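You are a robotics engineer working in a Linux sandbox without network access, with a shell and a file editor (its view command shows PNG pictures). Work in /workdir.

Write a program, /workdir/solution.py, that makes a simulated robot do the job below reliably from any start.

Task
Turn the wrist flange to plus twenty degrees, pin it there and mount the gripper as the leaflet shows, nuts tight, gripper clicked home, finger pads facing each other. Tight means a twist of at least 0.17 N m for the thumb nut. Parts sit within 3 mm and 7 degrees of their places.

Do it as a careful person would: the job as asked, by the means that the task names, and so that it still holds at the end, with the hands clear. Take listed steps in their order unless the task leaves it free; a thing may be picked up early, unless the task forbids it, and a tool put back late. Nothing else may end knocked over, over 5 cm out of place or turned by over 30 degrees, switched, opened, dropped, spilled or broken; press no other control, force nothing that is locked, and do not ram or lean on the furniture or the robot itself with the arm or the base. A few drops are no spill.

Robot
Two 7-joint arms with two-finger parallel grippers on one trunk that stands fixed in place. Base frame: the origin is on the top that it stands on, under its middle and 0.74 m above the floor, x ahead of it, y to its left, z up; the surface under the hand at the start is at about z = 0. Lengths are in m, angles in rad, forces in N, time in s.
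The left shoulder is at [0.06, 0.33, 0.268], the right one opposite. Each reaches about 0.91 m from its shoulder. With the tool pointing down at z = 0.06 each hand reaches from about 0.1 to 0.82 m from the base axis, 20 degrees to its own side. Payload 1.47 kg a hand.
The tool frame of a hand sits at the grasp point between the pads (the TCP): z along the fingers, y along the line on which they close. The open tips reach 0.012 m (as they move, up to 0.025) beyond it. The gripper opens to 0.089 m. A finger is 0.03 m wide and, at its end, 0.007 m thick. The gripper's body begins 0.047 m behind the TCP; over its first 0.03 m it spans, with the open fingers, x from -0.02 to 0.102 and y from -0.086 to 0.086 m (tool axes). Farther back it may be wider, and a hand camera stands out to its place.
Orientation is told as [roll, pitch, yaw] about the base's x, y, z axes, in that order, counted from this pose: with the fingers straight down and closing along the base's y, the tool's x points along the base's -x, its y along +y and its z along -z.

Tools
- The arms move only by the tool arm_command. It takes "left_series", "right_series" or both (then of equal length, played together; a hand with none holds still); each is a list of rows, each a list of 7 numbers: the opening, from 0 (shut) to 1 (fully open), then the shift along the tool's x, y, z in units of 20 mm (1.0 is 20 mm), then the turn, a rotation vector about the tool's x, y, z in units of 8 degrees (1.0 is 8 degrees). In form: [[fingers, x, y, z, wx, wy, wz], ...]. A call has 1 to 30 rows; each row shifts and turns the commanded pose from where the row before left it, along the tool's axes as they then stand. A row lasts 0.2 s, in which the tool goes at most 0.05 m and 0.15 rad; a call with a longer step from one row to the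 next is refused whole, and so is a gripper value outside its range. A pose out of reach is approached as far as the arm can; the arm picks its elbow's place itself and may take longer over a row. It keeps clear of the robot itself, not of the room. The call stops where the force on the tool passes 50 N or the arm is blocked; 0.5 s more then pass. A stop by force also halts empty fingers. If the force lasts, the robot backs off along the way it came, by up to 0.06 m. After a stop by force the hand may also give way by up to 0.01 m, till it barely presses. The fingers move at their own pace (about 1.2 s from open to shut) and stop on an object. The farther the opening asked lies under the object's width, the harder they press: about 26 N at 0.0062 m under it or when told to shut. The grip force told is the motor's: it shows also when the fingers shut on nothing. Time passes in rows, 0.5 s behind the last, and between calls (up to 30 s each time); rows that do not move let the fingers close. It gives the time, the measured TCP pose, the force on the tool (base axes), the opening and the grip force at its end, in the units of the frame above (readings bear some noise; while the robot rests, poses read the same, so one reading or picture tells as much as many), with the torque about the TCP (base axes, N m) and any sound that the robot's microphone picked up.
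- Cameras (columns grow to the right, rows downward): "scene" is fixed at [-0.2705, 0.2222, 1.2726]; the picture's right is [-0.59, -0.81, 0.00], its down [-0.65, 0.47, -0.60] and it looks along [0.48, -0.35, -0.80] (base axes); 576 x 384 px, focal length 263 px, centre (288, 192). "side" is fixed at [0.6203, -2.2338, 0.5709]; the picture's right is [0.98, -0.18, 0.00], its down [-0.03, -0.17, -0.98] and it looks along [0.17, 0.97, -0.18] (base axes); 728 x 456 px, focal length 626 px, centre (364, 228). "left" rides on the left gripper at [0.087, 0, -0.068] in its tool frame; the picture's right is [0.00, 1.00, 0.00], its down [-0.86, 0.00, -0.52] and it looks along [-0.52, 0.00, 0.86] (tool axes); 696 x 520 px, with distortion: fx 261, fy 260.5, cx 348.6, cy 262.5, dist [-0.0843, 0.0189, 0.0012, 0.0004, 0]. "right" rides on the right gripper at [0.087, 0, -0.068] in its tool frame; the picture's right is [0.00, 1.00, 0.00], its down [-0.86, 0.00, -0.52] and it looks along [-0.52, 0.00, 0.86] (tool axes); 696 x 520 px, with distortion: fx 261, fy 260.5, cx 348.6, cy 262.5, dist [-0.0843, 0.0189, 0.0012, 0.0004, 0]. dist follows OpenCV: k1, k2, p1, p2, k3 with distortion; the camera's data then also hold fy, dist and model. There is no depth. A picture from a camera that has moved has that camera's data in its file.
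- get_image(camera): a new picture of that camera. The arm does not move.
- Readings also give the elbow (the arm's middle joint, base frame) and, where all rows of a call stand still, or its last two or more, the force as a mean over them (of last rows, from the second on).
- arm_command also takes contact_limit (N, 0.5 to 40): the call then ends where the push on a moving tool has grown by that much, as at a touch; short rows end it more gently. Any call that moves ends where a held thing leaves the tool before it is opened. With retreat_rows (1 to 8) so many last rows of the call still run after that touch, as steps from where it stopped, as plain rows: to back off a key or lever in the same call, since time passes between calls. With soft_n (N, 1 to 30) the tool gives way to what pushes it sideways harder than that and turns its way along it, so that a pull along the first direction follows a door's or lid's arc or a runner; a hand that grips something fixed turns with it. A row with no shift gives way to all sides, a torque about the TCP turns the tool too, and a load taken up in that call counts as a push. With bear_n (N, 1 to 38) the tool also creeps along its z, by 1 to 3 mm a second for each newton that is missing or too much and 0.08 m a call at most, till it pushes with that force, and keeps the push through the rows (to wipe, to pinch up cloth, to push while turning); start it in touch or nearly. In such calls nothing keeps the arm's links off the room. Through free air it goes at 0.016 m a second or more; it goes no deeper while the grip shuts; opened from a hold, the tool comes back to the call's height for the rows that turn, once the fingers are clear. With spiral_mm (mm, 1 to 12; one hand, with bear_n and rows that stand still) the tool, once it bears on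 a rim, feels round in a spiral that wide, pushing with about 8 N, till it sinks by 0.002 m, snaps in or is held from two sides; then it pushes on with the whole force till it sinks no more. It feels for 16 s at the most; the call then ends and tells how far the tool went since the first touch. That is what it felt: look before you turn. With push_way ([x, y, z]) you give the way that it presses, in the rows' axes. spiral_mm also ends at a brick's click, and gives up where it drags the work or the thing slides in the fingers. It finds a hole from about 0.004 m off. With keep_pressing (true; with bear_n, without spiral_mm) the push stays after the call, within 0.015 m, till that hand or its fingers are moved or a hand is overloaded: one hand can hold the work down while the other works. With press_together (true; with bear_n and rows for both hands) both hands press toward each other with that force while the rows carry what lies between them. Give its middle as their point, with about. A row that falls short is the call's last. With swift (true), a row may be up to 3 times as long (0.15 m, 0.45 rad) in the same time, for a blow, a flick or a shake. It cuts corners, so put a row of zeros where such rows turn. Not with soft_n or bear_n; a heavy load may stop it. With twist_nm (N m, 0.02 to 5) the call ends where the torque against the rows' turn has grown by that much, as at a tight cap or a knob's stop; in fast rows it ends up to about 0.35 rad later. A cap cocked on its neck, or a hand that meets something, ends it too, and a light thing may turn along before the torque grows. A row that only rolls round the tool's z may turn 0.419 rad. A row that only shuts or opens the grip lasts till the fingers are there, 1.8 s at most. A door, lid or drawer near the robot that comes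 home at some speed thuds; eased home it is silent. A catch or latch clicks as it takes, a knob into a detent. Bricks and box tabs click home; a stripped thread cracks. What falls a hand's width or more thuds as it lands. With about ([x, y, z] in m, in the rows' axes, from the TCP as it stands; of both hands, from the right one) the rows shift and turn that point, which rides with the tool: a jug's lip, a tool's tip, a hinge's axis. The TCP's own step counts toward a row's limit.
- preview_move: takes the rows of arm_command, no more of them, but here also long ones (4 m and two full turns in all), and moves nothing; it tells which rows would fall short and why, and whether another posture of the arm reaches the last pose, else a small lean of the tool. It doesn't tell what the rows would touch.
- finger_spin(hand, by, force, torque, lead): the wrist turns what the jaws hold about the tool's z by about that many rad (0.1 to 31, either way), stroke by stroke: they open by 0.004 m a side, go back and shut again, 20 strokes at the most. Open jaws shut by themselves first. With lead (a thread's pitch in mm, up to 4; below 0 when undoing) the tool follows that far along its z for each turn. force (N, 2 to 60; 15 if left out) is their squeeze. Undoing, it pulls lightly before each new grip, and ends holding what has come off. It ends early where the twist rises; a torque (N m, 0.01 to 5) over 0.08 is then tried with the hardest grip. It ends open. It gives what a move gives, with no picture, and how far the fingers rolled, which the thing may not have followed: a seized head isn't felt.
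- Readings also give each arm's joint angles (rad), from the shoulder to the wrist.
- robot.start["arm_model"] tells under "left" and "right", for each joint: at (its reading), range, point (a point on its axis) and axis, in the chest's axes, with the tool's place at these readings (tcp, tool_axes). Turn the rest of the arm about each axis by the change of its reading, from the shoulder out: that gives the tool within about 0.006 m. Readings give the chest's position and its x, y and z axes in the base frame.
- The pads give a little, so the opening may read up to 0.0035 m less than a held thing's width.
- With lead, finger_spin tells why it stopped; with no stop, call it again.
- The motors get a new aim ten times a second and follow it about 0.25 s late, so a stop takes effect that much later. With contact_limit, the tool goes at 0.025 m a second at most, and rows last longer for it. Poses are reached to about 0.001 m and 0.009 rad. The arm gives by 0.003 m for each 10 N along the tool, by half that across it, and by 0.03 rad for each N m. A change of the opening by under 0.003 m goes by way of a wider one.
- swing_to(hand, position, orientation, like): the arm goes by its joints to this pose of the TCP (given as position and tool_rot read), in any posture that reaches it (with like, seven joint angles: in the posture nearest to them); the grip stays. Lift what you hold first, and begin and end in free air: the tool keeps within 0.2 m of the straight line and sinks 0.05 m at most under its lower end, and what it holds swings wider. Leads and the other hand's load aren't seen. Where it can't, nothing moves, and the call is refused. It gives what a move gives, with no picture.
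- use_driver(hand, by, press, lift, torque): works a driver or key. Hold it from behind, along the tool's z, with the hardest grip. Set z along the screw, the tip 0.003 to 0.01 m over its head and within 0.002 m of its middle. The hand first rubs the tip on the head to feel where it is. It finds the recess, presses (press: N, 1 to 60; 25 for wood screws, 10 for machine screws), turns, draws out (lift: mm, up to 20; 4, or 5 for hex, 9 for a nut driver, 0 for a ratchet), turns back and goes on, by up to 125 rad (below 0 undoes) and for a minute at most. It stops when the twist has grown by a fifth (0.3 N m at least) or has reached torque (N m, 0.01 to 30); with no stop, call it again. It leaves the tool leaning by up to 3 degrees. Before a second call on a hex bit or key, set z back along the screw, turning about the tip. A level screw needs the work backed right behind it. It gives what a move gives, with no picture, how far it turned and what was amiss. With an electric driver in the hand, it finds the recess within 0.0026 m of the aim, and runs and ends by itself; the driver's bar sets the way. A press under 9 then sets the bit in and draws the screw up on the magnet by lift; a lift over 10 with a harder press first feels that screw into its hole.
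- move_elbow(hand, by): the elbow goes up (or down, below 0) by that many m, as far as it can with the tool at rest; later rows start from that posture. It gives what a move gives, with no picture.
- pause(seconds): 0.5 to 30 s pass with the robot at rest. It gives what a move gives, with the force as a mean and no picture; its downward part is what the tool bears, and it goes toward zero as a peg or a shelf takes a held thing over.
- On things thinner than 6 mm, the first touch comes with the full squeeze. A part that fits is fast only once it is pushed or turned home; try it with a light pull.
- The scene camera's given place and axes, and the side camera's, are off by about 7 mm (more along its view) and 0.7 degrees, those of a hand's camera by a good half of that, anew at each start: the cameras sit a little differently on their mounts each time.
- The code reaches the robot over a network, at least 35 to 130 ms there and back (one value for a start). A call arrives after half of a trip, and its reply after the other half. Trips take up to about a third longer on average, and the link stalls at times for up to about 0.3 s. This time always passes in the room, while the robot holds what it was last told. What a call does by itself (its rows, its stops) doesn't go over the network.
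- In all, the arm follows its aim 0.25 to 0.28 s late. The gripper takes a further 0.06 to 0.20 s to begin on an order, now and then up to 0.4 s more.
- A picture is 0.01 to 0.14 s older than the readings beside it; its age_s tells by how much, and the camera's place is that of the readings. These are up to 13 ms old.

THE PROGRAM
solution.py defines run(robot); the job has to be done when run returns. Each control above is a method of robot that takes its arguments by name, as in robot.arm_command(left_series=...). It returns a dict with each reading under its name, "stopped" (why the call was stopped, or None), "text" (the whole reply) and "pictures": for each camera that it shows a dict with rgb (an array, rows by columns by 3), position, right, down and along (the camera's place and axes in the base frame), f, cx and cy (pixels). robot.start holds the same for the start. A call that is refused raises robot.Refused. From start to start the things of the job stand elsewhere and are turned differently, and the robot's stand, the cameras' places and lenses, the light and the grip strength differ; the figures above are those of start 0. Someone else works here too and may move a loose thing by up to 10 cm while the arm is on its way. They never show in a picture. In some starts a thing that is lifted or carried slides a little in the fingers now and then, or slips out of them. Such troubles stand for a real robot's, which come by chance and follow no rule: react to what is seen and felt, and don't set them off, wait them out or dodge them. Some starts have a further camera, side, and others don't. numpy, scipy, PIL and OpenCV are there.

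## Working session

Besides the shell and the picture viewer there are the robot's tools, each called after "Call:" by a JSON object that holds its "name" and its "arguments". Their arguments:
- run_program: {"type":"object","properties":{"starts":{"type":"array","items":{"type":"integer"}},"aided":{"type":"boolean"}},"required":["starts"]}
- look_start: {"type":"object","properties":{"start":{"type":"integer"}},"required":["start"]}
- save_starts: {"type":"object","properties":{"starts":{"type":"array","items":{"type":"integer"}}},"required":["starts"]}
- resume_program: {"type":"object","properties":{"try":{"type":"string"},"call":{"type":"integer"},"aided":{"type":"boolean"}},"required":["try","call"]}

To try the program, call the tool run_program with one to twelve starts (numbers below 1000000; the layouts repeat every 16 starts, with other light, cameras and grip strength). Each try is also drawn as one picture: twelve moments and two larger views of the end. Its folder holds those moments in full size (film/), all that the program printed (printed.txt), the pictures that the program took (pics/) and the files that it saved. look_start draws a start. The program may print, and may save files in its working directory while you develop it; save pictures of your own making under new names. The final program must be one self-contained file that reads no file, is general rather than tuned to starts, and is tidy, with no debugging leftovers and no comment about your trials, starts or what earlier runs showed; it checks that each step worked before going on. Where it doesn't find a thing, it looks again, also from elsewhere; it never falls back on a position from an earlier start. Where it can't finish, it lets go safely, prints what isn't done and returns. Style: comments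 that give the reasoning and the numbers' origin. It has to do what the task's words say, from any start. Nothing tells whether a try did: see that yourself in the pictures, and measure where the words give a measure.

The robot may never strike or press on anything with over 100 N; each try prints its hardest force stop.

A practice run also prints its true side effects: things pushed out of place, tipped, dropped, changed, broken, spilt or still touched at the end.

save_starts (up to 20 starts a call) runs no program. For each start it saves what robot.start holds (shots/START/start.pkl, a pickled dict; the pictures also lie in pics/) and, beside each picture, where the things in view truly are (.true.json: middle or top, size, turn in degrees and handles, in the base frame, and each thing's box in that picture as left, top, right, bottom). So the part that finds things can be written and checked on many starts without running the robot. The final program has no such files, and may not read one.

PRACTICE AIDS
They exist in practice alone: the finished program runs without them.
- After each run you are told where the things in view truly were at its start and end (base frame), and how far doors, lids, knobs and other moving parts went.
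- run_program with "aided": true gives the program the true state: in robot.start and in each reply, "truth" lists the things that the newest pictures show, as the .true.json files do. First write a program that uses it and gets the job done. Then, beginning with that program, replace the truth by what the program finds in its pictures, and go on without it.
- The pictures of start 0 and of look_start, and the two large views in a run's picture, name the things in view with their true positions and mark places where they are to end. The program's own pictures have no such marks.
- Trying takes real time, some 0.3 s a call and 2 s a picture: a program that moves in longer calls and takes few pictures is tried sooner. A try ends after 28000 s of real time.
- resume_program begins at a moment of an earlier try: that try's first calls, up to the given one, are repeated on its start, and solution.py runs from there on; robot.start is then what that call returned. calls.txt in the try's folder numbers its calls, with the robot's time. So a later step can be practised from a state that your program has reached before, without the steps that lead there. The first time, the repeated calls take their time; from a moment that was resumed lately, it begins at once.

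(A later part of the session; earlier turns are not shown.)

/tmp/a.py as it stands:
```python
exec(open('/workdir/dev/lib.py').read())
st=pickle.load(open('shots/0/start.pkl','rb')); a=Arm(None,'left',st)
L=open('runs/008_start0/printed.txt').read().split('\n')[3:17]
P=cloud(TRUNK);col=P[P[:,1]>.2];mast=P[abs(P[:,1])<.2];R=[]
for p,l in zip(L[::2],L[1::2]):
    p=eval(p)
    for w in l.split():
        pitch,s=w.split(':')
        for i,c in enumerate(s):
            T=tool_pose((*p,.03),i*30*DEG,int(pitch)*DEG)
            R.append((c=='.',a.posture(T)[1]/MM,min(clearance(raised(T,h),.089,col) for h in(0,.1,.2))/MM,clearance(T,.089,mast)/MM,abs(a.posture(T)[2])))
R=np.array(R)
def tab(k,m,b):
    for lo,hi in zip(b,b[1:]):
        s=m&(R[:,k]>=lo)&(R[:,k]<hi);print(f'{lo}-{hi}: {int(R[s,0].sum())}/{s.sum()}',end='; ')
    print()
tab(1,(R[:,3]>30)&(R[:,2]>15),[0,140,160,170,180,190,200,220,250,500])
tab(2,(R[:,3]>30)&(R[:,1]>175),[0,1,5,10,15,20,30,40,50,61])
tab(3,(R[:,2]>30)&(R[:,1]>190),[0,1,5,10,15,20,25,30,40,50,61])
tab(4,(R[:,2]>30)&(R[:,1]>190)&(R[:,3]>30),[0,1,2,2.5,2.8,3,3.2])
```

```bash
cd /workdir && ls && ls runs | tail -20 && wc -l src/*.py && cat mk.sh && for s in 16 17 24 28 26 31; do echo == $s; grep -E 'SETBACK|LOST|straighten|examine|pull|DONE|pop' runs/014_start$s/log.txt | cut -c1-170; done
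```

```text
dev
mk.sh
pics
runs
shots
solution.py
src
src_v1
start0
v
010_start7
010_start8
010_start9
011_start16
011_start17
011_start19
011_start21
011_start24
011_start28
012_start1
012_start10
012_start12
012_start8
013_start9
014_start16
014_start17
014_start24
014_start26
014_start28
014_start31
  199 src/10_geometry.py
  216 src/20_models.py
  157 src/30_view.py
  188 src/40_find.py
  193 src/50_arm.py
  220 src/60_bench.py
  171 src/70_plan.py
  274 src/80_job.py
    3 src/90_run.py
 1621 total
#!/bin/bash
cd /workdir; cat src/*.py $(for a in "$@"; do echo dev/$a.py; done) > solution.py; python3 -c "import runpy;runpy.run_path('solution.py')" && date
== 16
[118 223s v33] SETBACK the hand did not get down to the adapter plate [ 1.8  -1.24 -1.47  3.16 -1.21  1.22  1.63]
[155 298s v40] SETBACK the left arm was stopped on its way [ 3.06 -0.9  -1.58  2.12 -0.99  1.24  0.65]
[158 301s v40] straighten left [ 3.03 -0.66 -1.28  1.66 -0.65  1.67  0.46]
[159 304s v40] straightened [ 1.36 -0.04 -0.11  1.7  -0.02  1.46 -0.04] [0.3 0.  0.1]
[167 319s v42] SETBACK the hand did not get down to the thumb nut [ 1.27  0.32 -0.03  2.25  0.02  0.57 -1.36]
[251 788s v56] SETBACK the hand did not get down to the air gripper [ 0.5  -0.06 -0.23  2.75 -0.03  0.45 -1.07]
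[273 828s v60] pull True -0.0
[288 848s v64] SETBACK the hand did not get down to the gripper finger [ 0.15 -0.18  0.39  2.89  0.17  0.42  1.19]
[343 942s v76] DONE True ['snap']
== 17
[216 705s v51] SETBACK the air gripper has moved [ 1.11  0.11  0.06  2.32 -0.01  0.72 -0.55]
[247 760s v62] examine air gripper [0.71, 0.31, 0.31] [ 310.5 -105.6    0. ] [0. 0. 1.] true [ 0.5 -0.4  0.2] y0 t0
[267 794s v66] pull True 0.0
[325 902s v80] examine gripper finger [0.73, 0.35, 0.35, 0.35, 0.35] [ 291.07 -136.74    0.  ] [0. 0. 1.] true [ 0.3 -0.2  0. ] y1 t0
[325 902s v80] SETBACK the gripper finger had to be set down for another grip [ 1.19 -0.3  -0.54  2.83 -0.26  0.59 -1.72]
[352 949s v86] DONE True ['snap']
== 24
[229 741s v53] pull True 0.0
[278 811s v65]    > arm_command heard: pop
[278 811s v65]   gap gripper finger [ 0.51 -0.08  8.2 ] [0.5 0.  0.6] ['snap', 'pop'] true [-0.3 -0.4  8.8] y0 t0 held [-0.9 -0.3  0.6] y0 t0
[280 815s v65]   gap gripper finger [0.71 0.22 0.  ] [ 1.8 -0.5  1.3] ['pop', 'snap'] true [-0.3 -0.4 -0.2] y0 t0 held [-1.  -0.6 -0.2] y0 t0
[288 831s v67] DONE True ['snap', 'pop', 'snap']
== 28
[151 273s v37] examine adapter plate [0.87, 0.15, 0.18, 0.21, 0.23] [365.19 303.56   0.  ] [0. 0. 1.] true [-0.2  0.4  0.5] y-0 t0
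[151 273s v37] SETBACK the adapter plate had to be set down for another grip [-0.12 -0.26  0.23  2.83  0.11  0.56  1.83]
[258 772s v57] SETBACK the hand did not get down to the air gripper [ 0.45  0.16  0.05  2.48 -0.02  0.5  -1.25]
[279 810s v61] pull True -0.0
[320 871s v71] SETBACK the hand did not get down to the gripper finger [-0.15 -0.55 -0.01  3.09  0.25  1.09  0.3 ]
[351 923s v77] DONE True ['snap']
== 26
[221 693s v53] pull True -0.0
[274 779s v65]    > arm_command heard: pop
[274 779s v65]   gap gripper finger [-0.22 -0.87 -0.2 ] [-0.5 -1.   0.9] ['snap', 'pop'] true [ 0.5 -0.5 -0.2] y-0 t0 held [ 0.8  0.3 -0. ] y-0 t0
[282 795s v67] DONE False ['snap', 'pop']
== 31
[232 822s v53] pull True -0.0
[295 936s v67] DONE True ['snap']
```

```bash
cd /workdir && cat src/80_job.py src/90_run.py
```

```text
# --------------------------------------------------------------------------------------------
# The job
# --------------------------------------------------------------------------------------------

SEATED = 2 * MM             # a part that shows less than this above its seat is home (3 mm are allowed)
THREAD = 6 * MM             # a nut that is set on its stud has this far to go
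TIGHT = 0.25                # N m, safely over the 0.17 N m asked for
TRIES = 8


class Job:
    def __init__(self, robot):
        self.robot, self.bench = robot, Bench(robot)
        self.planner = Planner(self.bench)

    # ---- The flange ----

    def turn_flange(self):
        """Pinch the orange tab and lead it round, until the pictures show the angle asked for."""
        bench, room = self.bench, Room(self.bench.blockers())

        def on_tab(arm, angle, yaw):
            tool = tool_pose((-62 * MM, 0, 99 * MM + finger_tip(18 * MM)), yaw)     # 4 mm over the dial
            return bench.stand_for[arm] @ pose(yaw=angle) @ tool

        arm, yaw = min(itertools.product(bench.arms, (0, math.pi)),
                       key=lambda way: room.strain(way[0], raised(on_tab(way[0], TARGET_ANGLE / 2, way[1]), 0.03), 0.03))
        bench.use(arm).fingers = 32 * MM / FULL_OPENING
        arm.travel(raised(on_tab(arm, bench.angle, yaw), 0.05))
        self.read_angle(arm, [arm.look()])
        arm.approach(raised(on_tab(arm, bench.angle, yaw), 0.015))
        arm.move([on_tab(arm, bench.angle, yaw)], contact_limit=8)
        arm.set_opening(14 * MM)        # 4 mm under the tab's width: a moderate squeeze
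        arm.move([on_tab(arm, a, yaw) for a in np.linspace(bench.angle, TARGET_ANGLE, 11)[1:-1]], contact_limit=15)
        arm.approach(on_tab(arm, TARGET_ANGLE, yaw))
        arm.set_opening(32 * MM)
        arm.move([raised(arm.aim, 0.06)])
        arm.set_opening(FULL_OPENING)
        bench.angle = TARGET_ANGLE
        self.read_angle(arm, [arm.look()])
        if abs(bench.angle - TARGET_ANGLE) > 1.2 * DEG:     # the pin's play in its two holes
            raise Setback(f"the flange stands at {bench.angle / DEG:.1f} degrees")

    def read_angle(self, arm, views):
        bench = self.bench
        parts = [(t.kind.shape, t.pose) for t in bench.things]
        x, support = fit(lambda x: [(v, FLANGE, bench.flange(arm) @ pose(x[1], x[2], 0, x[0]), parts) for v in views],
                         [3 * DEG, 0.3 * MM, 0.3 * MM])
        bench.angle += x[0]
        log("angle", bench.angle / DEG, x[1:] / MM, support, "true", truth_angle())

    # ---- Picking up and putting down ----

    @staticmethod
    def headroom(plan, T):
        """How far the hand has to rise to be clear of the part at that pose."""
        top = apply(T, plan.thing.kind.shape.corners)[:, 2].max()
        return top - lowest(T @ plan.grip.tool, hand_boxes(plan.grip.opening)[:1])

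    def pick(self, plan):
        """Look at the part twice on the way down, since someone may move it, and lift it."""
        bench, arm, thing, grip = self.bench, plan.arm, plan.thing, plan.grip
        arm.travel(self.planner.way_in(plan)[0])
        views = [arm.look()]
        nearby = [t for t in bench.loose() if norm((t.pose - thing.pose)[:2, 3]) < 0.16]
        if not all([bench.confirm(t, views, DOUBTFUL) for t in nearby]):
            raise Setback(f"things have moved round the {thing.kind.name}")
        headroom = self.headroom(plan, thing.pose)
        arm.move([raised(plan.pick, LIFT), raised(plan.pick, headroom + 0.02)], stride=0.015)
        views.append(arm.look())
        if not bench.confirm(thing, views[1:], DOUBTFUL) or not bench.confirm(thing, views, LIKELY):
            raise Setback(f"the {thing.kind.name} has moved")
        arm.approach(raised(plan.pick, headroom + 5 * MM))
        arm.follow([plan.pick], contact_limit=6)
        if norm((arm.tool - plan.pick)[:3, 3]) > 2.5 * MM:
            raise Setback(f"the hand did not get down to the {thing.kind.name}")
        arm.set_opening(0)
        log("gripped", arm.opening / MM, grip.width / MM, arm.force, (arm.tool - plan.pick)[:3, 3] / MM, arm.joints)
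        if not self.holds(plan) or arm.opening > grip.opening - 2 * FINGER_GAP + 3 * MM:
            bench.things.remove(thing)
            raise Setback(f"the fingers did not close on the {thing.kind.name}")
        # The pads centre the part between them; along them it stays where the arm met it.
        grip.tool = grip.tool @ motion((inverse(plan.pick) @ arm.tool)[:3, 3] * (1, 0, 1))
        arm.load = plan
        log("in hand", peek(arm), off(thing.kind, arm.tool @ inverse(grip.tool)))
        arm.move([raised(arm.aim, 0.015)], stride=0.005)
        arm.move(self.planner.way_in(plan)[1::-1], stride=0.02)

    @staticmethod
    def holds(plan):
        return plan.arm.opening > plan.grip.width - 4.5 * MM        # the pads give by 3.5 mm

    def release(self, plan):
        arm, thing = plan.arm, plan.thing
        arm.relax()
        thing.pose = arm.tool @ inverse(plan.grip.tool)
        arm.set_opening(plan.grip.opening)
        arm.load = None
        arm.move([raised(arm.aim, self.headroom(plan, thing.pose) + 0.02)], stride=0.01)

    def set_down(self, plan):
        """Stand the held part on the table, and see how it came to rest."""
        plan.arm.travel(raised(plan.place, 0.03))
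        plan.arm.push(0.04, 3)
        self.release(plan)
        plan.thing.pose = plan.end
        self.bench.examine(plan.thing)

    # ---- Mounting ----

    def clicked(self):
        """Whether the gripper's catch has snapped in, and not popped out since."""
        return [sound for sound in self.bench.heard if sound in ("snap", "pop")][-1:] == ["snap"]

    def lower_in(self, plan):
        """Press the held part into its seat, feeling for the holes if it stands on their rims."""
        arm, kind = plan.arm, plan.thing.kind

        def gap():
            log("  gap", kind.name, (arm.tool - plan.place)[:3, 3] / MM, arm.force, self.bench.heard[-2:], "true", off(kind, plan.end), "held", off(kind, arm.tool @ inverse(plan.grip.tool)))
            return arm.tool[2, 3] - plan.place[2, 3] - (THREAD if kind is NUT else 0)

        arm.push(gap() + 6 * MM, 6)
        left = gap()
        if 1.5 * MM < left < kind.entry - 3 * MM and kind is not NUT:       # in, but binding
            arm.push(left + 6 * MM, 12)
            left = gap()
        if left > 1.5 * MM and not arm.feel_in(12) and gap() > 1.5 * MM:
            return False
        if kind is GRIPPER:
            for force in (12, 20, 30):
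                if not self.clicked():
                    arm.relax()
                    arm.push(15 * MM, force, 1 * MM)
            arm.relax()
            fast = arm.push(-4 * MM, 5, 0.4 * MM)
            log("pull", fast, gap())
            arm.push(8 * MM, 6, 1 * MM)
            return self.clicked()
        if kind is not NUT:
            arm.push(6 * MM, 8, 1 * MM)
        log("pressed", gap())
        return True

    def insert(self, plan):
        arm, kind = plan.arm, plan.thing.kind
        arm.travel(raised(plan.place, kind.entry + 0.03))
        log("in hand", peek(arm), off(kind, arm.tool @ inverse(plan.grip.tool)), arm.joints)
        along_pads = unit(np.cross(plan.place[:3, 1], (0, 0, 1)))       # the only way the part can have slid aside
        for aside in (0, 4 * MM, -4 * MM):
            for height in (14 * MM, 6 * MM):
                arm.approach(motion(aside * along_pads) @ raised(plan.place, kind.entry + height))
            if self.holds(plan) and self.lower_in(plan) and self.holds(plan):
                self.release(plan)
                plan.thing.pose = plan.end
                return
            if not self.holds(plan):
                raise Setback(f"the {kind.name} slipped out of the fingers")
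            arm.move([aloft(arm.aim, plan.place[2, 3] + kind.entry + 0.025)], stride=0.005)
        raise Setback(f"the {kind.name} did not go in")

    def tighten(self, plan):
        """Spin a nut down with the hand upright over it, two turns a call, till it is tight."""
        arm = plan.arm

        def tips_at(height):
            return apply(plan.end, (0, 0, height + finger_tip(24 * MM)))

        arm.fingers = 34 * MM / FULL_OPENING
        self.stand_hand_up(arm, arm.over(tips_at(0.045), 0))
        arm.approach(arm.over(tips_at(0.032), 0))
        reply = None
        for _ in range(6):
            # Tips at 14 mm stay over the plate's pins while they follow the thread down.
            arm.approach(tool_pose(tips_at(14 * MM), yaw_of(arm.aim @ DOWN)))
            reply = arm.call(self.robot.finger_spin, hand=arm.side, by=4 * math.pi, lead=1.0, torque=TIGHT)
            arm.aim = arm.tool
            log("spin", (arm.tool[:3, 3] - tips_at(0)) / MM, arm.posture(arm.tool)[2], arm.opening / MM, "true", off(NUT, plan.end))
            if reply["stopped"]:
                break
        arm.move([raised(arm.aim, 0.03)], stride=0.01)
        arm.unwind()
        return "rose to the torque" in reply["text"]

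    @staticmethod
    def stand_hand_up(arm, target):
        """Go to an upright pose over the work; a leaning hand first rises to where it can swing."""
        high = target[2, 3] + 0.1 * norm(arm.aim[:2, 2])
        start = aloft(arm.aim, high)
        arm.move([start, *arm.arc(start, aloft(target, high)), target], stride=0.015)

    def inspect(self, arm, thing):
        """Measure, in two pictures from different sides, how far above its place a part sits."""
        bench, shape = self.bench, thing.kind.shape
        top = max(apply(T, s.corners)[:, 2].max() for s, T in bench.blockers() if s not in (TRUNK, EASEL))
        above, twist = (*thing.pose[:2, 3], top + 0.045), np.clip(arm.posture(arm.aim)[2], -2.4, 2.4)
        arm.fingers = 1.0
        self.stand_hand_up(arm, arm.over(above, twist))
        views = [arm.look()]
        arm.move(arm.arc(arm.aim, arm.over(above, twist - math.copysign(2.0, twist))))
        views.append(arm.look())
        self.read_angle(arm, views)
        blockers = bench.blockers(thing)
        x, _ = fit(lambda x: [(view, shape, pose(*x[:3]) @ thing.pose @ pose(yaw=x[3]), blockers) for view in views],
                   [1 * MM, 1 * MM, 5 * MM, thing.kind.yaw_spread(thing.pose) / 4], (9, 6, 4, 3, 2, 1.5, 1.5))
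        T = pose(*x[:3]) @ thing.pose @ pose(yaw=x[3])
        score = likeness(shape, T, views, blockers) or 0
        log("inspect", thing.kind.name, x[:3] / MM, x[3] / DEG, score, "true", off(thing.kind, thing.pose))
        if score < LIKELY:
            bench.things.remove(thing)
            raise Setback(f"the {thing.kind.name} does not show where it was put")
        if x[2] > SEATED:
            thing.pose = T
            raise Setback(f"the {thing.kind.name} sits {x[2] / MM:.0f} mm too high")

    def mount(self, kind):
        """Bring one part of the kind to its seat. False if it only got to a handier place."""
        if self.bench.missing():
            self.bench.look_again()
        plan = self.planner.choose(kind)
        self.planner.failed.append((plan.arm, plan.pick))
        self.pick(plan)
        if plan.seat is None:
            self.set_down(plan)
            raise Setback(f"the {kind.name} had to be set down for another grip")
        self.insert(plan)
        if kind is NUT and not self.tighten(plan):
            raise Setback("a thumb nut did not get tight")
        self.inspect(plan.arm, plan.thing)
        plan.thing.seat = plan.seat

    # ---- The whole ----

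    def clear_hand(self):
        """After a setback: put down what the hand still holds, open it and rise."""
        bench, arm = self.bench, self.bench.arms[0]
        plan = arm.load
        if plan:
            arm.call(self.robot.pause, seconds=2)       # fingers that have lost the part shut
            if self.holds(plan):
                arm.straighten()
                room = Room(bench.blockers(plan.thing))
                _, plan.end, plan.seat = min(self.planner.spots(arm, plan.thing, room), key=lambda spot: (
                    spot[0] + room.strain(arm, spot[1] @ plan.grip.tool, plan.grip.opening)))
                self.set_down(plan)
            else:
                log("LOST", truth(plan.thing.kind))
                bench.things.remove(plan.thing)
                arm.load = None
        if arm.fingers * FULL_OPENING < arm.opening:
            arm.set_opening(arm.opening + 2 * FINGER_GAP)
        arm.straighten()

    def attempt(self, step, *arguments):
        for tries_left in reversed(range(TRIES)):
            try:
                return step(*arguments)
            except (Setback, self.robot.Refused) as setback:
                log("SETBACK", setback, self.bench.arms[0].joints)
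                self.clear_hand()
                if not tries_left:
                    raise

    def work(self):
        self.attempt(self.bench.get_bearings)
        self.attempt(self.turn_flange)
        for kind, seats in SEATS.items():
            for _ in seats:
                self.attempt(self.mount, kind)
        for arm in self.bench.arms:
            arm.park()
        log("DONE", self.clicked(), self.bench.heard)

def run(robot):
    Job(robot).work()
```

```bash
cd /workdir && cat src/10_geometry.py src/20_models.py
```

```text
import functools
import itertools
import math
import operator
import re
from dataclasses import dataclass

import cv2
import numpy as np
from scipy import ndimage
from scipy.spatial.transform import Rotation

MM = 1e-3
DEG = math.pi / 180
first = operator.itemgetter(0)


# --------------------------------------------------------------------------------------------
# Poses (4 x 4 matrices) and shapes
# --------------------------------------------------------------------------------------------

def pose(x=0.0, y=0.0, z=0.0, yaw=0.0):
    c, s = math.cos(yaw), math.sin(yaw)
    return np.array([[c, -s, 0, x], [s, c, 0, y], [0, 0, 1, z], [0, 0, 0, 1.0]])


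def motion(shift=(0, 0, 0), turn=(0, 0, 0)):
    """The pose made of a shift and a rotation vector."""
    T = np.eye(4)
    T[:3, :3] = cv2.Rodrigues(np.array(turn, float))[0]
    T[:3, 3] = shift
    return T


def inverse(T):
    out = np.eye(4)
    out[:3, :3] = T[:3, :3].T
    out[:3, 3] = -T[:3, :3].T @ T[:3, 3]
    return out


def apply(T, points):
    return np.asarray(points, float) @ T[:3, :3].T + T[:3, 3]


def raised(T, height):
    return pose(z=height) @ T


def about(point, T):
    """The motion T, made about that point instead of the origin."""
    return pose(*point) @ T @ pose(*-point)


def yaw_of(T):
    return math.atan2(T[1, 0] - T[0, 1], T[0, 0] + T[1, 1])


def turn_between(A, B):
    """The rotation vector, in A's axes, that turns A into B."""
    return Rotation.from_matrix(A[:3, :3].T @ B[:3, :3]).as_rotvec()


def separation(A, B):
    """How far two poses are apart, a turn counting by what it moves a point 10 cm away."""
    return norm(A[:3, 3] - B[:3, 3]) + 0.1 * norm((A - B)[:3, :3].ravel()) / math.sqrt(2)


def wrap(angle, period=2 * math.pi):
    return (angle + period / 2) % period - period / 2


def norm(v):
    return np.sqrt(np.einsum("...i,...i", v, v))


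def unit(v):
    return v / np.maximum(norm(v), 1e-12)[..., None]


def ramp(value, low, high):
    return np.clip((value - low) / (high - low), 0, 1)


def circle(radius, z, x=0.0, y=0.0):
    """A level ring of corners, anticlockwise; given in mm, returned in m."""
    a = np.linspace(0, 2 * math.pi, int(np.clip(radius * 3, 16, 72)), endpoint=False)
    return np.c_[x + radius * np.cos(a), y + radius * np.sin(a), np.full(len(a), z)] * MM


def oblong(half_x, half_y, z, x=0.0, y=0.0, corner=0.0):
    """A level rectangle, anticlockwise, its corners rounded on request; mm in, m out."""
    ring = []
    for quarter, (sx, sy) in enumerate([(1, 1), (-1, 1), (-1, -1), (1, -1)]):
        for a in (quarter + np.linspace(0, 1, 6 if corner else 1)) * math.pi / 2:
            ring.append([x + sx * (half_x - corner) + corner * math.cos(a),
                         y + sy * (half_y - corner) + corner * math.sin(a), z])
    return np.array(ring) * MM


OUTLINE, STEP, DARK_LINE, BRIGHT_LINE = range(4)    # what an edge of a shape looks like


class Shape:
    """Convex solids with lines drawn on them, kept as sample points on edges and faces."""

    def __init__(self, spacing=1.5):
        self.spacing = spacing * MM
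        self.solids = []                    # face normals, face offsets, middle and radius of each
        self.corners = np.zeros((0, 3))
        self.edges = np.zeros((0, 13))      # point, direction, both faces' normals, look
        self.skin = np.zeros((0, 6))        # point, normal
        self.paint = np.zeros(0, str)       # the colour at each point of the skin

    def line(self, a, b, left=(0, 0, 1), right=(0, 0, 1), look=STEP):
        count = max(1, round(norm(b - a) / self.spacing))
        points = a + np.outer((np.arange(count) + 0.5) / count, b - a)
        rest = np.tile(np.r_[unit(b - a), left, right, look], (count, 1))
        self.edges = np.r_[self.edges, np.c_[points, rest]]
        return self

    def mark(self, ring, look=STEP):
        """A closed line on a level face: the rim of a hole, or a print."""
        for a, b in zip(ring, np.roll(ring, -1, 0)):
            self.line(a, b, look=look)
        return self

    def solid(self, lower, upper, colour, lines=True):
        """The solid between two rings. Of a round one's upright edges only the outline shows."""
        next_lower, next_upper = np.roll(lower, -1, 0), np.roll(upper, -1, 0)
        sides = unit(np.cross(next_lower - lower, upper - lower))
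        up = np.array([0, 0, 1.0])
        corners = np.r_[lower, upper]
        self.solids.append((np.r_[sides, [up, -up]], np.r_[(sides * lower).sum(1), upper[0, 2], -lower[0, 2]],
                            corners.mean(0), norm(corners - corners.mean(0)).max()))
        self.corners = np.r_[self.corners, corners]
        skin = []
        for i, side in enumerate(sides):
            if lines:
                self.line(lower[i], next_lower[i], side, -up)
                self.line(upper[i], next_upper[i], side, up)
                self.line(lower[i], upper[i], side, sides[i - 1],
                          STEP if side @ sides[i - 1] < 0.85 else OUTLINE)
            for u in self._fractions(next_lower[i] - lower[i]):
                a, b = lower[i] + u * (next_lower[i] - lower[i]), upper[i] + u * (next_upper[i] - upper[i])
                skin += [np.r_[a + v * (b - a), side] for v in self._fractions(b - a)]
        low, size = upper.min(0), np.ptp(upper, axis=0)
        top = np.array([low + size * (u, v, 0) for u in self._fractions(size[:1])
                        for v in self._fractions(size[1:2])])
        skin += [np.r_[p, up] for p in top if (sides @ p < self.solids[-1][1][:-2]).all()]
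        self.skin = np.r_[self.skin, skin]
        self.paint = np.r_[self.paint, [colour] * len(skin)]
        return self

    def box(self, half_x, half_y, z0, z1, colour, x=0.0, y=0.0, corner=0.0, lines=True):
        return self.solid(oblong(half_x, half_y, z0, x, y, corner),
                          oblong(half_x, half_y, z1, x, y, corner), colour, lines)

    def rod(self, radius, z0, z1, colour, x=0.0, y=0.0, lines=True):
        return self.solid(circle(radius, z0, x, y), circle(radius, z1, x, y), colour, lines)

    def _fractions(self, span):
        count = max(1, round(norm(span) / (2 * self.spacing)))
        return (np.arange(count) + 0.5) / count

    def contains(self, points, margin=0.0):
        return np.any([(points @ normals.T < offsets + margin).all(-1) for normals, offsets, *_ in self.solids], 0)

    def hides(self, points, eye, margin=0.0):
        """Which points the solids, grown by the margin, hide from the eye (shape's own axes)."""
        hidden = np.zeros(len(points), bool)
        rays = unit(points - eye)
        start = points - 0.3 * MM * rays                    # off the face that a point lies on
        for normals, offsets, middle, radius in self.solids:
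            close = norm(middle - eye) ** 2 - (rays @ (middle - eye)) ** 2 < (radius + 2 * margin) ** 2
            if close.any():
                near = start[close] @ normals.T - (offsets + margin - 0.02 * MM)
                far = normals @ eye - (offsets + margin - 0.02 * MM)
                with np.errstate(divide="ignore", invalid="ignore"):
                    crossing = near / (near - far)
                enter = np.where(near > 0, np.where(far > 0, 2, crossing), 0).max(1)
                leave = np.where((near <= 0) & (far > 0), crossing, 1).min(1)
                hidden[close] |= enter < leave
        return hidden

    def edges_seen_from(self, eye):
        e = self.edges
        left = ((eye - e[:, :3]) * e[:, 6:9]).sum(1) > 0
        right = ((eye - e[:, :3]) * e[:, 9:12]).sum(1) > 0
        e = e[np.where(e[:, 12] == OUTLINE, left != right, left | right)]
        e = e[~self.hides(e[:, :3], eye)]
        return e[:, :3], e[:, 3:6], e[:, 12]

    def skin_seen_from(self, eye):
        facing = (unit(eye - self.skin[:, :3]) * self.skin[:, 3:]).sum(1)
        keep = facing > 0.15
        keep[keep] = ~self.hides(self.skin[keep, :3], eye)
        return self.skin[keep, :3], self.paint[keep], facing[keep]


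# --------------------------------------------------------------------------------------------
# The things of the job. All measures are in mm, taken from close pictures of the things; each
# shape stands on z = 0.
# --------------------------------------------------------------------------------------------

def dial_ring(z):
    """The dial's outline: a sector of radius 82 over +-54 degrees, closed round the hub."""
    outer, inner = np.linspace(126, 234, 13) * DEG, np.linspace(-76, 76, 13) * DEG
    x = np.r_[82 * np.cos(outer), 44 * np.cos(inner)]
    y = np.r_[82 * np.sin(outer), 44 * np.sin(inner)]
    return np.c_[x, y, np.full(len(x), z)] * MM


def stand_shape():
    """What stays put of the flange's stand. The dial's zero lies toward -x."""
    shape = Shape(2.5).box(58, 72, 0, 8, "steel").box(38, 52, 8, 85, "steel", lines=False)
    shape.solid(dial_ring(85), dial_ring(95), "black", lines=False)
    for a, b in zip(dial_ring(95)[:12], dial_ring(95)[1:13]):
        shape.line(a, b)
    for angle in range(-45, 50, 5):
        x, y = -math.cos(angle * DEG), -math.sin(angle * DEG)
        for radius in (66.5, 67.5):
            ends = np.array([[r * x, r * y, 95] for r in (radius, radius + 1)]) * MM
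            shape.line(*ends, look=BRIGHT_LINE)
        if angle % 20 == 0:
            shape.mark(circle(3.8, 95, 56 * x, 56 * y))
    return shape


def flange_shape():
    """The disc that turns, with its studs, the dowel's hole and the orange tab toward -x."""
    shape = Shape(2).rod(44, 95, 110, "steel", lines=False).mark(circle(44, 110))
    shape.mark(circle(39, 110), DARK_LINE).mark(circle(5, 110, 14))
    shape.box(11.25, 9, 96, 109.5, "orange", x=-53.25).mark(circle(3.4, 109.5, -56))
    return shape.rod(2.5, 110, 134, "steel", y=33).rod(2.5, 110, 134, "steel", y=-33)


def plate_shape():
    shape = Shape().box(45, 24, 0, 12, "blue", corner=11).mark(circle(4.35, 12, 0, 14))
    for side in (1, -1):
        shape.mark(circle(3.45, 12, side * 33)).rod(2.3, 12, 21, "shiny", x=side * 11)
    return shape


def nut_shape():
    return Shape(1).rod(8, 0, 7, "brass").rod(12.1, 7, 19, "brass").mark(circle(2.8, 19))


def block_shape():
    return Shape(2).box(40, 20, 0, 30, "black").mark(circle(4, 30, 20)).mark(circle(4, 30, -20))


def gripper_shape():
    shape = Shape(2).box(19, 27, 0, 12, "black").box(19, 27, 12, 40, "orange").box(12, 27, 40, 43.5, "black")
    for side in (1, -1):
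        shape.box(10, 8, 43.5, 50, "shiny", y=side * 17).box(4, 3, 50, 59.5, "shiny", y=side * 17)
    return shape


def finger_shape():
    """A wedge with its black pad toward +y."""
    shape = Shape(1.2).box(9, 8, 0, 14, "steel").solid(oblong(9, 8, 14), oblong(9, 3, 48, y=5), "steel")
    return shape.box(8, 1.25, 26, 46, "black", y=9.25)


STAND, FLANGE = stand_shape(), flange_shape()
# The stand with the space under the dial filled in: a hand clear of this can also leave upward.
STAND_HULL = Shape(2.5).box(58, 72, 0, 8, "steel").box(38, 52, 8, 85, "steel")
STAND_HULL.solid(dial_ring(0), dial_ring(95), "black")
# The leaflet's easel; the middle of its lower front edge is the origin, its face leans toward +x.
EASEL = Shape(6).solid(oblong(97, 210, 0, x=97), oblong(2, 210, 265, x=151), "paper")
# The robot's camera mast (foot, overhanging plate, pole) and its two columns, in the base frame.
TRUNK = Shape(4).rod(48, 0, 85, "robot").box(86, 26, 85, 110, "robot", x=-15)
TRUNK.solid(circle(18, 110, -8), circle(18, 600, -115), "robot")
for _y in (330, -330):
    TRUNK.rod(64, 0, 330, "robot", 60, _y).box(50, 45, 0, 60, "robot", -30, _y * 1.06)     # and its cable


@dataclass(frozen=True)
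class Hold:
    """Two opposite faces of a part that the pads can press on (mm, in the part's axes)."""
    yaw: float          # at zero the fingers close along y
    width: float
    floor: float        # the tips stay above this height, clear of what the part sits in
    top: float
    reach: float = 0    # of the faces, to either side of the middle; zero if they are round
    true: bool = True   # whether they are parallel, so that the part sits square in the fingers

    @property
    def face(self):
        """Points midway between the two faces, about 1 mm apart, before the turn by yaw."""
        x, z = np.meshgrid(np.arange(-self.reach, self.reach + 1), np.arange(self.floor, self.top + 0.1))
        return np.c_[x.ravel(), 0 * x.ravel(), z.ravel()] * MM


@dataclass(frozen=True, eq=False)
class Kind:
    name: str
    shape: Shape
    symmetry: int           # in how many turns about z it looks the same; 0 if it is round
    key: tuple              # the colour that gives it away, and a point (mm) within that colour
    holds: tuple = ()
    entry: float = 0.0      # how far above its seat it first meets its mate
    falls: tuple = ()       # the other ways in which it can lie, as turns about x and y in degrees

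    @property
    def key_point(self):
        return np.array(self.key[1:]) * MM

    @property
    def middle(self):
        return (self.shape.corners.min(0) + self.shape.corners.max(0)) / 2

    @property
    def rests(self):
        """Its poses at rest on z = 0, the upright one first."""
        turned = [motion(turn=np.array([x, y, 0]) * DEG) for x, y in ((0, 0), *self.falls)]
        return [raised(T, -apply(T, self.shape.corners)[:, 2].min()) for T in turned]

    def yaw_spread(self, T):
        """How far a fit may turn it about the vertical; a round thing on its end shows no turn."""
        return 10 * DEG if self.symmetry or abs(T[2, 2]) < 0.999 else 1e-5

    def turns(self, round_steps):
        count = self.symmetry or round_steps
        return np.arange(count) * 2 * math.pi / count


PIN = Kind("index pin", Shape(1).rod(2.8, 0, 24, "shiny").rod(8, 24, 46.7, "red"), 0, ("red", 0, 0, 35),
           holds=(Hold(0, 16.4, 30, 46),), entry=24.5 * MM, falls=((0, 90), (0, 78)))
DOWEL = Kind("dowel", Shape(0.8).rod(4, 0, 21.7, "shiny"), 0, ("shiny", 0, 0, 11),
             holds=(Hold(0, 8, 13, 21),), entry=11 * MM, falls=((0, 90),))
PLATE = Kind("adapter plate", plate_shape(), 1, ("blue", 0, 0, 9),
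             holds=(Hold(0, 48, 2, 12, 34),), entry=24 * MM, falls=((157.5, 0), (-157.5, 0), (0, 90), (0, -90)))
NUT = Kind("thumb nut", nut_shape(), 0, ("brass", 0, 0, 15),
           holds=(Hold(0, 24.5, 9, 19),), entry=12 * MM, falls=((0, 180), (0, 90), (0, 60)))
GRIPPER = Kind("air gripper", gripper_shape(), 2, ("orange", 0, 0, 28),
               holds=(Hold(0, 54, 17, 40, 19), Hold(90 * DEG, 38, 23, 40, 27)), entry=19 * MM,
               falls=((0, 90), (90, 0)))
FINGER = Kind("gripper finger", finger_shape(), 1, ("steel", 0, 0, 13),
              holds=(Hold(90 * DEG, 18, 12, 44, 6), Hold(0, 17, 2, 26, 9, true=False)), entry=10 * MM,
              falls=((0, 90), (0, -90), (-84.5, 0), (106.4, 0)))
BLOCK = Kind("pin block", block_shape(), 2, ("black", 0, 0, 20))
DISC = Kind("wrist flange", FLANGE, 1, ("orange", -53, 0, 105))

# Where each part ends, in the turned flange's axes, as the leaflet draws it.
TARGET_ANGLE = 20 * DEG
SEATS = {
    PIN: [pose(-56 * MM, 0, 85 * MM)],
    DOWEL: [pose(14 * MM, 0, 99 * MM)],
    PLATE: [pose(0, 0, 109.2 * MM, -90 * DEG)],                                   # its third hole on the dowel
    NUT: [pose(0, side * 33 * MM, 121.2 * MM) for side in (1, -1)],
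    GRIPPER: [pose(0, 0, 121.2 * MM, 90 * DEG)],                                  # across, between the nuts
    FINGER: [pose(side * 17 * MM, 0, 171.2 * MM, side * 90 * DEG) for side in (1, -1)],   # pads inward
}


def finger_tip(opening):
    """How far the tips reach beyond the TCP. Each finger swings on a 55 mm link, which gives
    the stated 12 mm when open and 25 mm when nearly shut."""
    return math.sqrt(0.055 ** 2 - (opening / 2 - 0.009) ** 2) - 0.030


def hand_outline(opening):
    """What a hand hides from its own camera (tool axes): body, pads, their ribs, knuckles."""
    tip, half = finger_tip(opening) / MM, opening / 2 / MM
    shape = Shape(20).box(37, 60, -140, -78, "robot", lines=False)
    for side in (1, -1):
        shape.box(15, 3.5, tip - 42, tip - 1.5, "robot", y=side * (half + 3.5), lines=False)
        shape.box(7.5, 4, tip - 60, tip - 12, "robot", y=side * (half + 10), lines=False)
        shape.box(16, 22, -90, tip - 40, "robot", y=side * (half + 23), lines=False)
    return shape


@functools.cache
def hand_boxes(opening):
    """Boxes round the hand (tool axes), as rows of low and high x, |y| and z. They were measured
    in pictures that one hand took of the other."""
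    tip, half = finger_tip(opening) / MM, opening / 2 / MM
    swing = 31 * DEG + math.asin((half - 9) / 55)
    knuckle_y, knuckle_z = 35 + 55 * math.sin(swing), -91 + 55 * math.cos(swing)
    return MM * np.array([
        [-15, 15, half, half + 7, tip - 42, tip],                       # pads
        [-8, 8, half + 7, half + 14, tip - 45, tip - 8],                # their ribs
        [-14, 14, half, half + 19, -76, tip - 39],                      # inner links
        [-7, 7, half + 4, (half + 18 + knuckle_y) / 2, -76, tip - 46],  # outer links
        [-7, 7, 25, knuckle_y, -90, knuckle_z + 12],                    # knuckles
        [-21, 28, 0, 40, -80, -47], [-16, 22, 0, 52, -80, -47],         # palm
        [-38, 38, 0, 30, -200, -80], [-28, 28, 0, 53, -200, -80],       # body
        [-56, -33, 0, 18, -120, -77],                                   # its plug
        [30, 90, 0, 7, -130, -85], [71, 109, 0, 15, -98, -61],          # the camera and its boom
        [-50, 50, 0, 50, -300, -200]])                                  # wrist


def clearance(tool, opening, points):
    """The least distance from a hand at that pose to any of the points, up to 5 cm."""
    x, y, z = apply(inverse(tool), points).T
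    near = (abs(x - 0.025) < 0.135) & (abs(y) < 0.14) & (z < 0.075)
    boxes, squares = hand_boxes(opening).astype(np.float32), 0
    for axis, at in enumerate(np.float32([x[near], abs(y[near]), z[near]])):
        squares += (at - np.clip(at, boxes[:, 2 * axis, None], boxes[:, 2 * axis + 1, None])) ** 2
    return math.sqrt(squares.min(initial=0.05 ** 2))


def lowest(tool, boxes):
    """The height of the lowest corner of those boxes of the hand."""
    x, y, z, height = tool[2]
    return height + ((x * boxes[:, :2]).min(1) - abs(y) * boxes[:, 3] + (z * boxes[:, 4:]).min(1)).min()


@functools.cache
def cloud(shape):
    """Points all over a shape, thinned out to one in each small cube; those on edges come first."""
    points = np.r_[shape.edges[shape.edges[:, 12] != OUTLINE, :3], shape.skin[:, :3]]
    return points[np.unique(np.round(points / max(3 * MM, 1.5 * shape.spacing)), axis=0, return_index=True)[1]]
```

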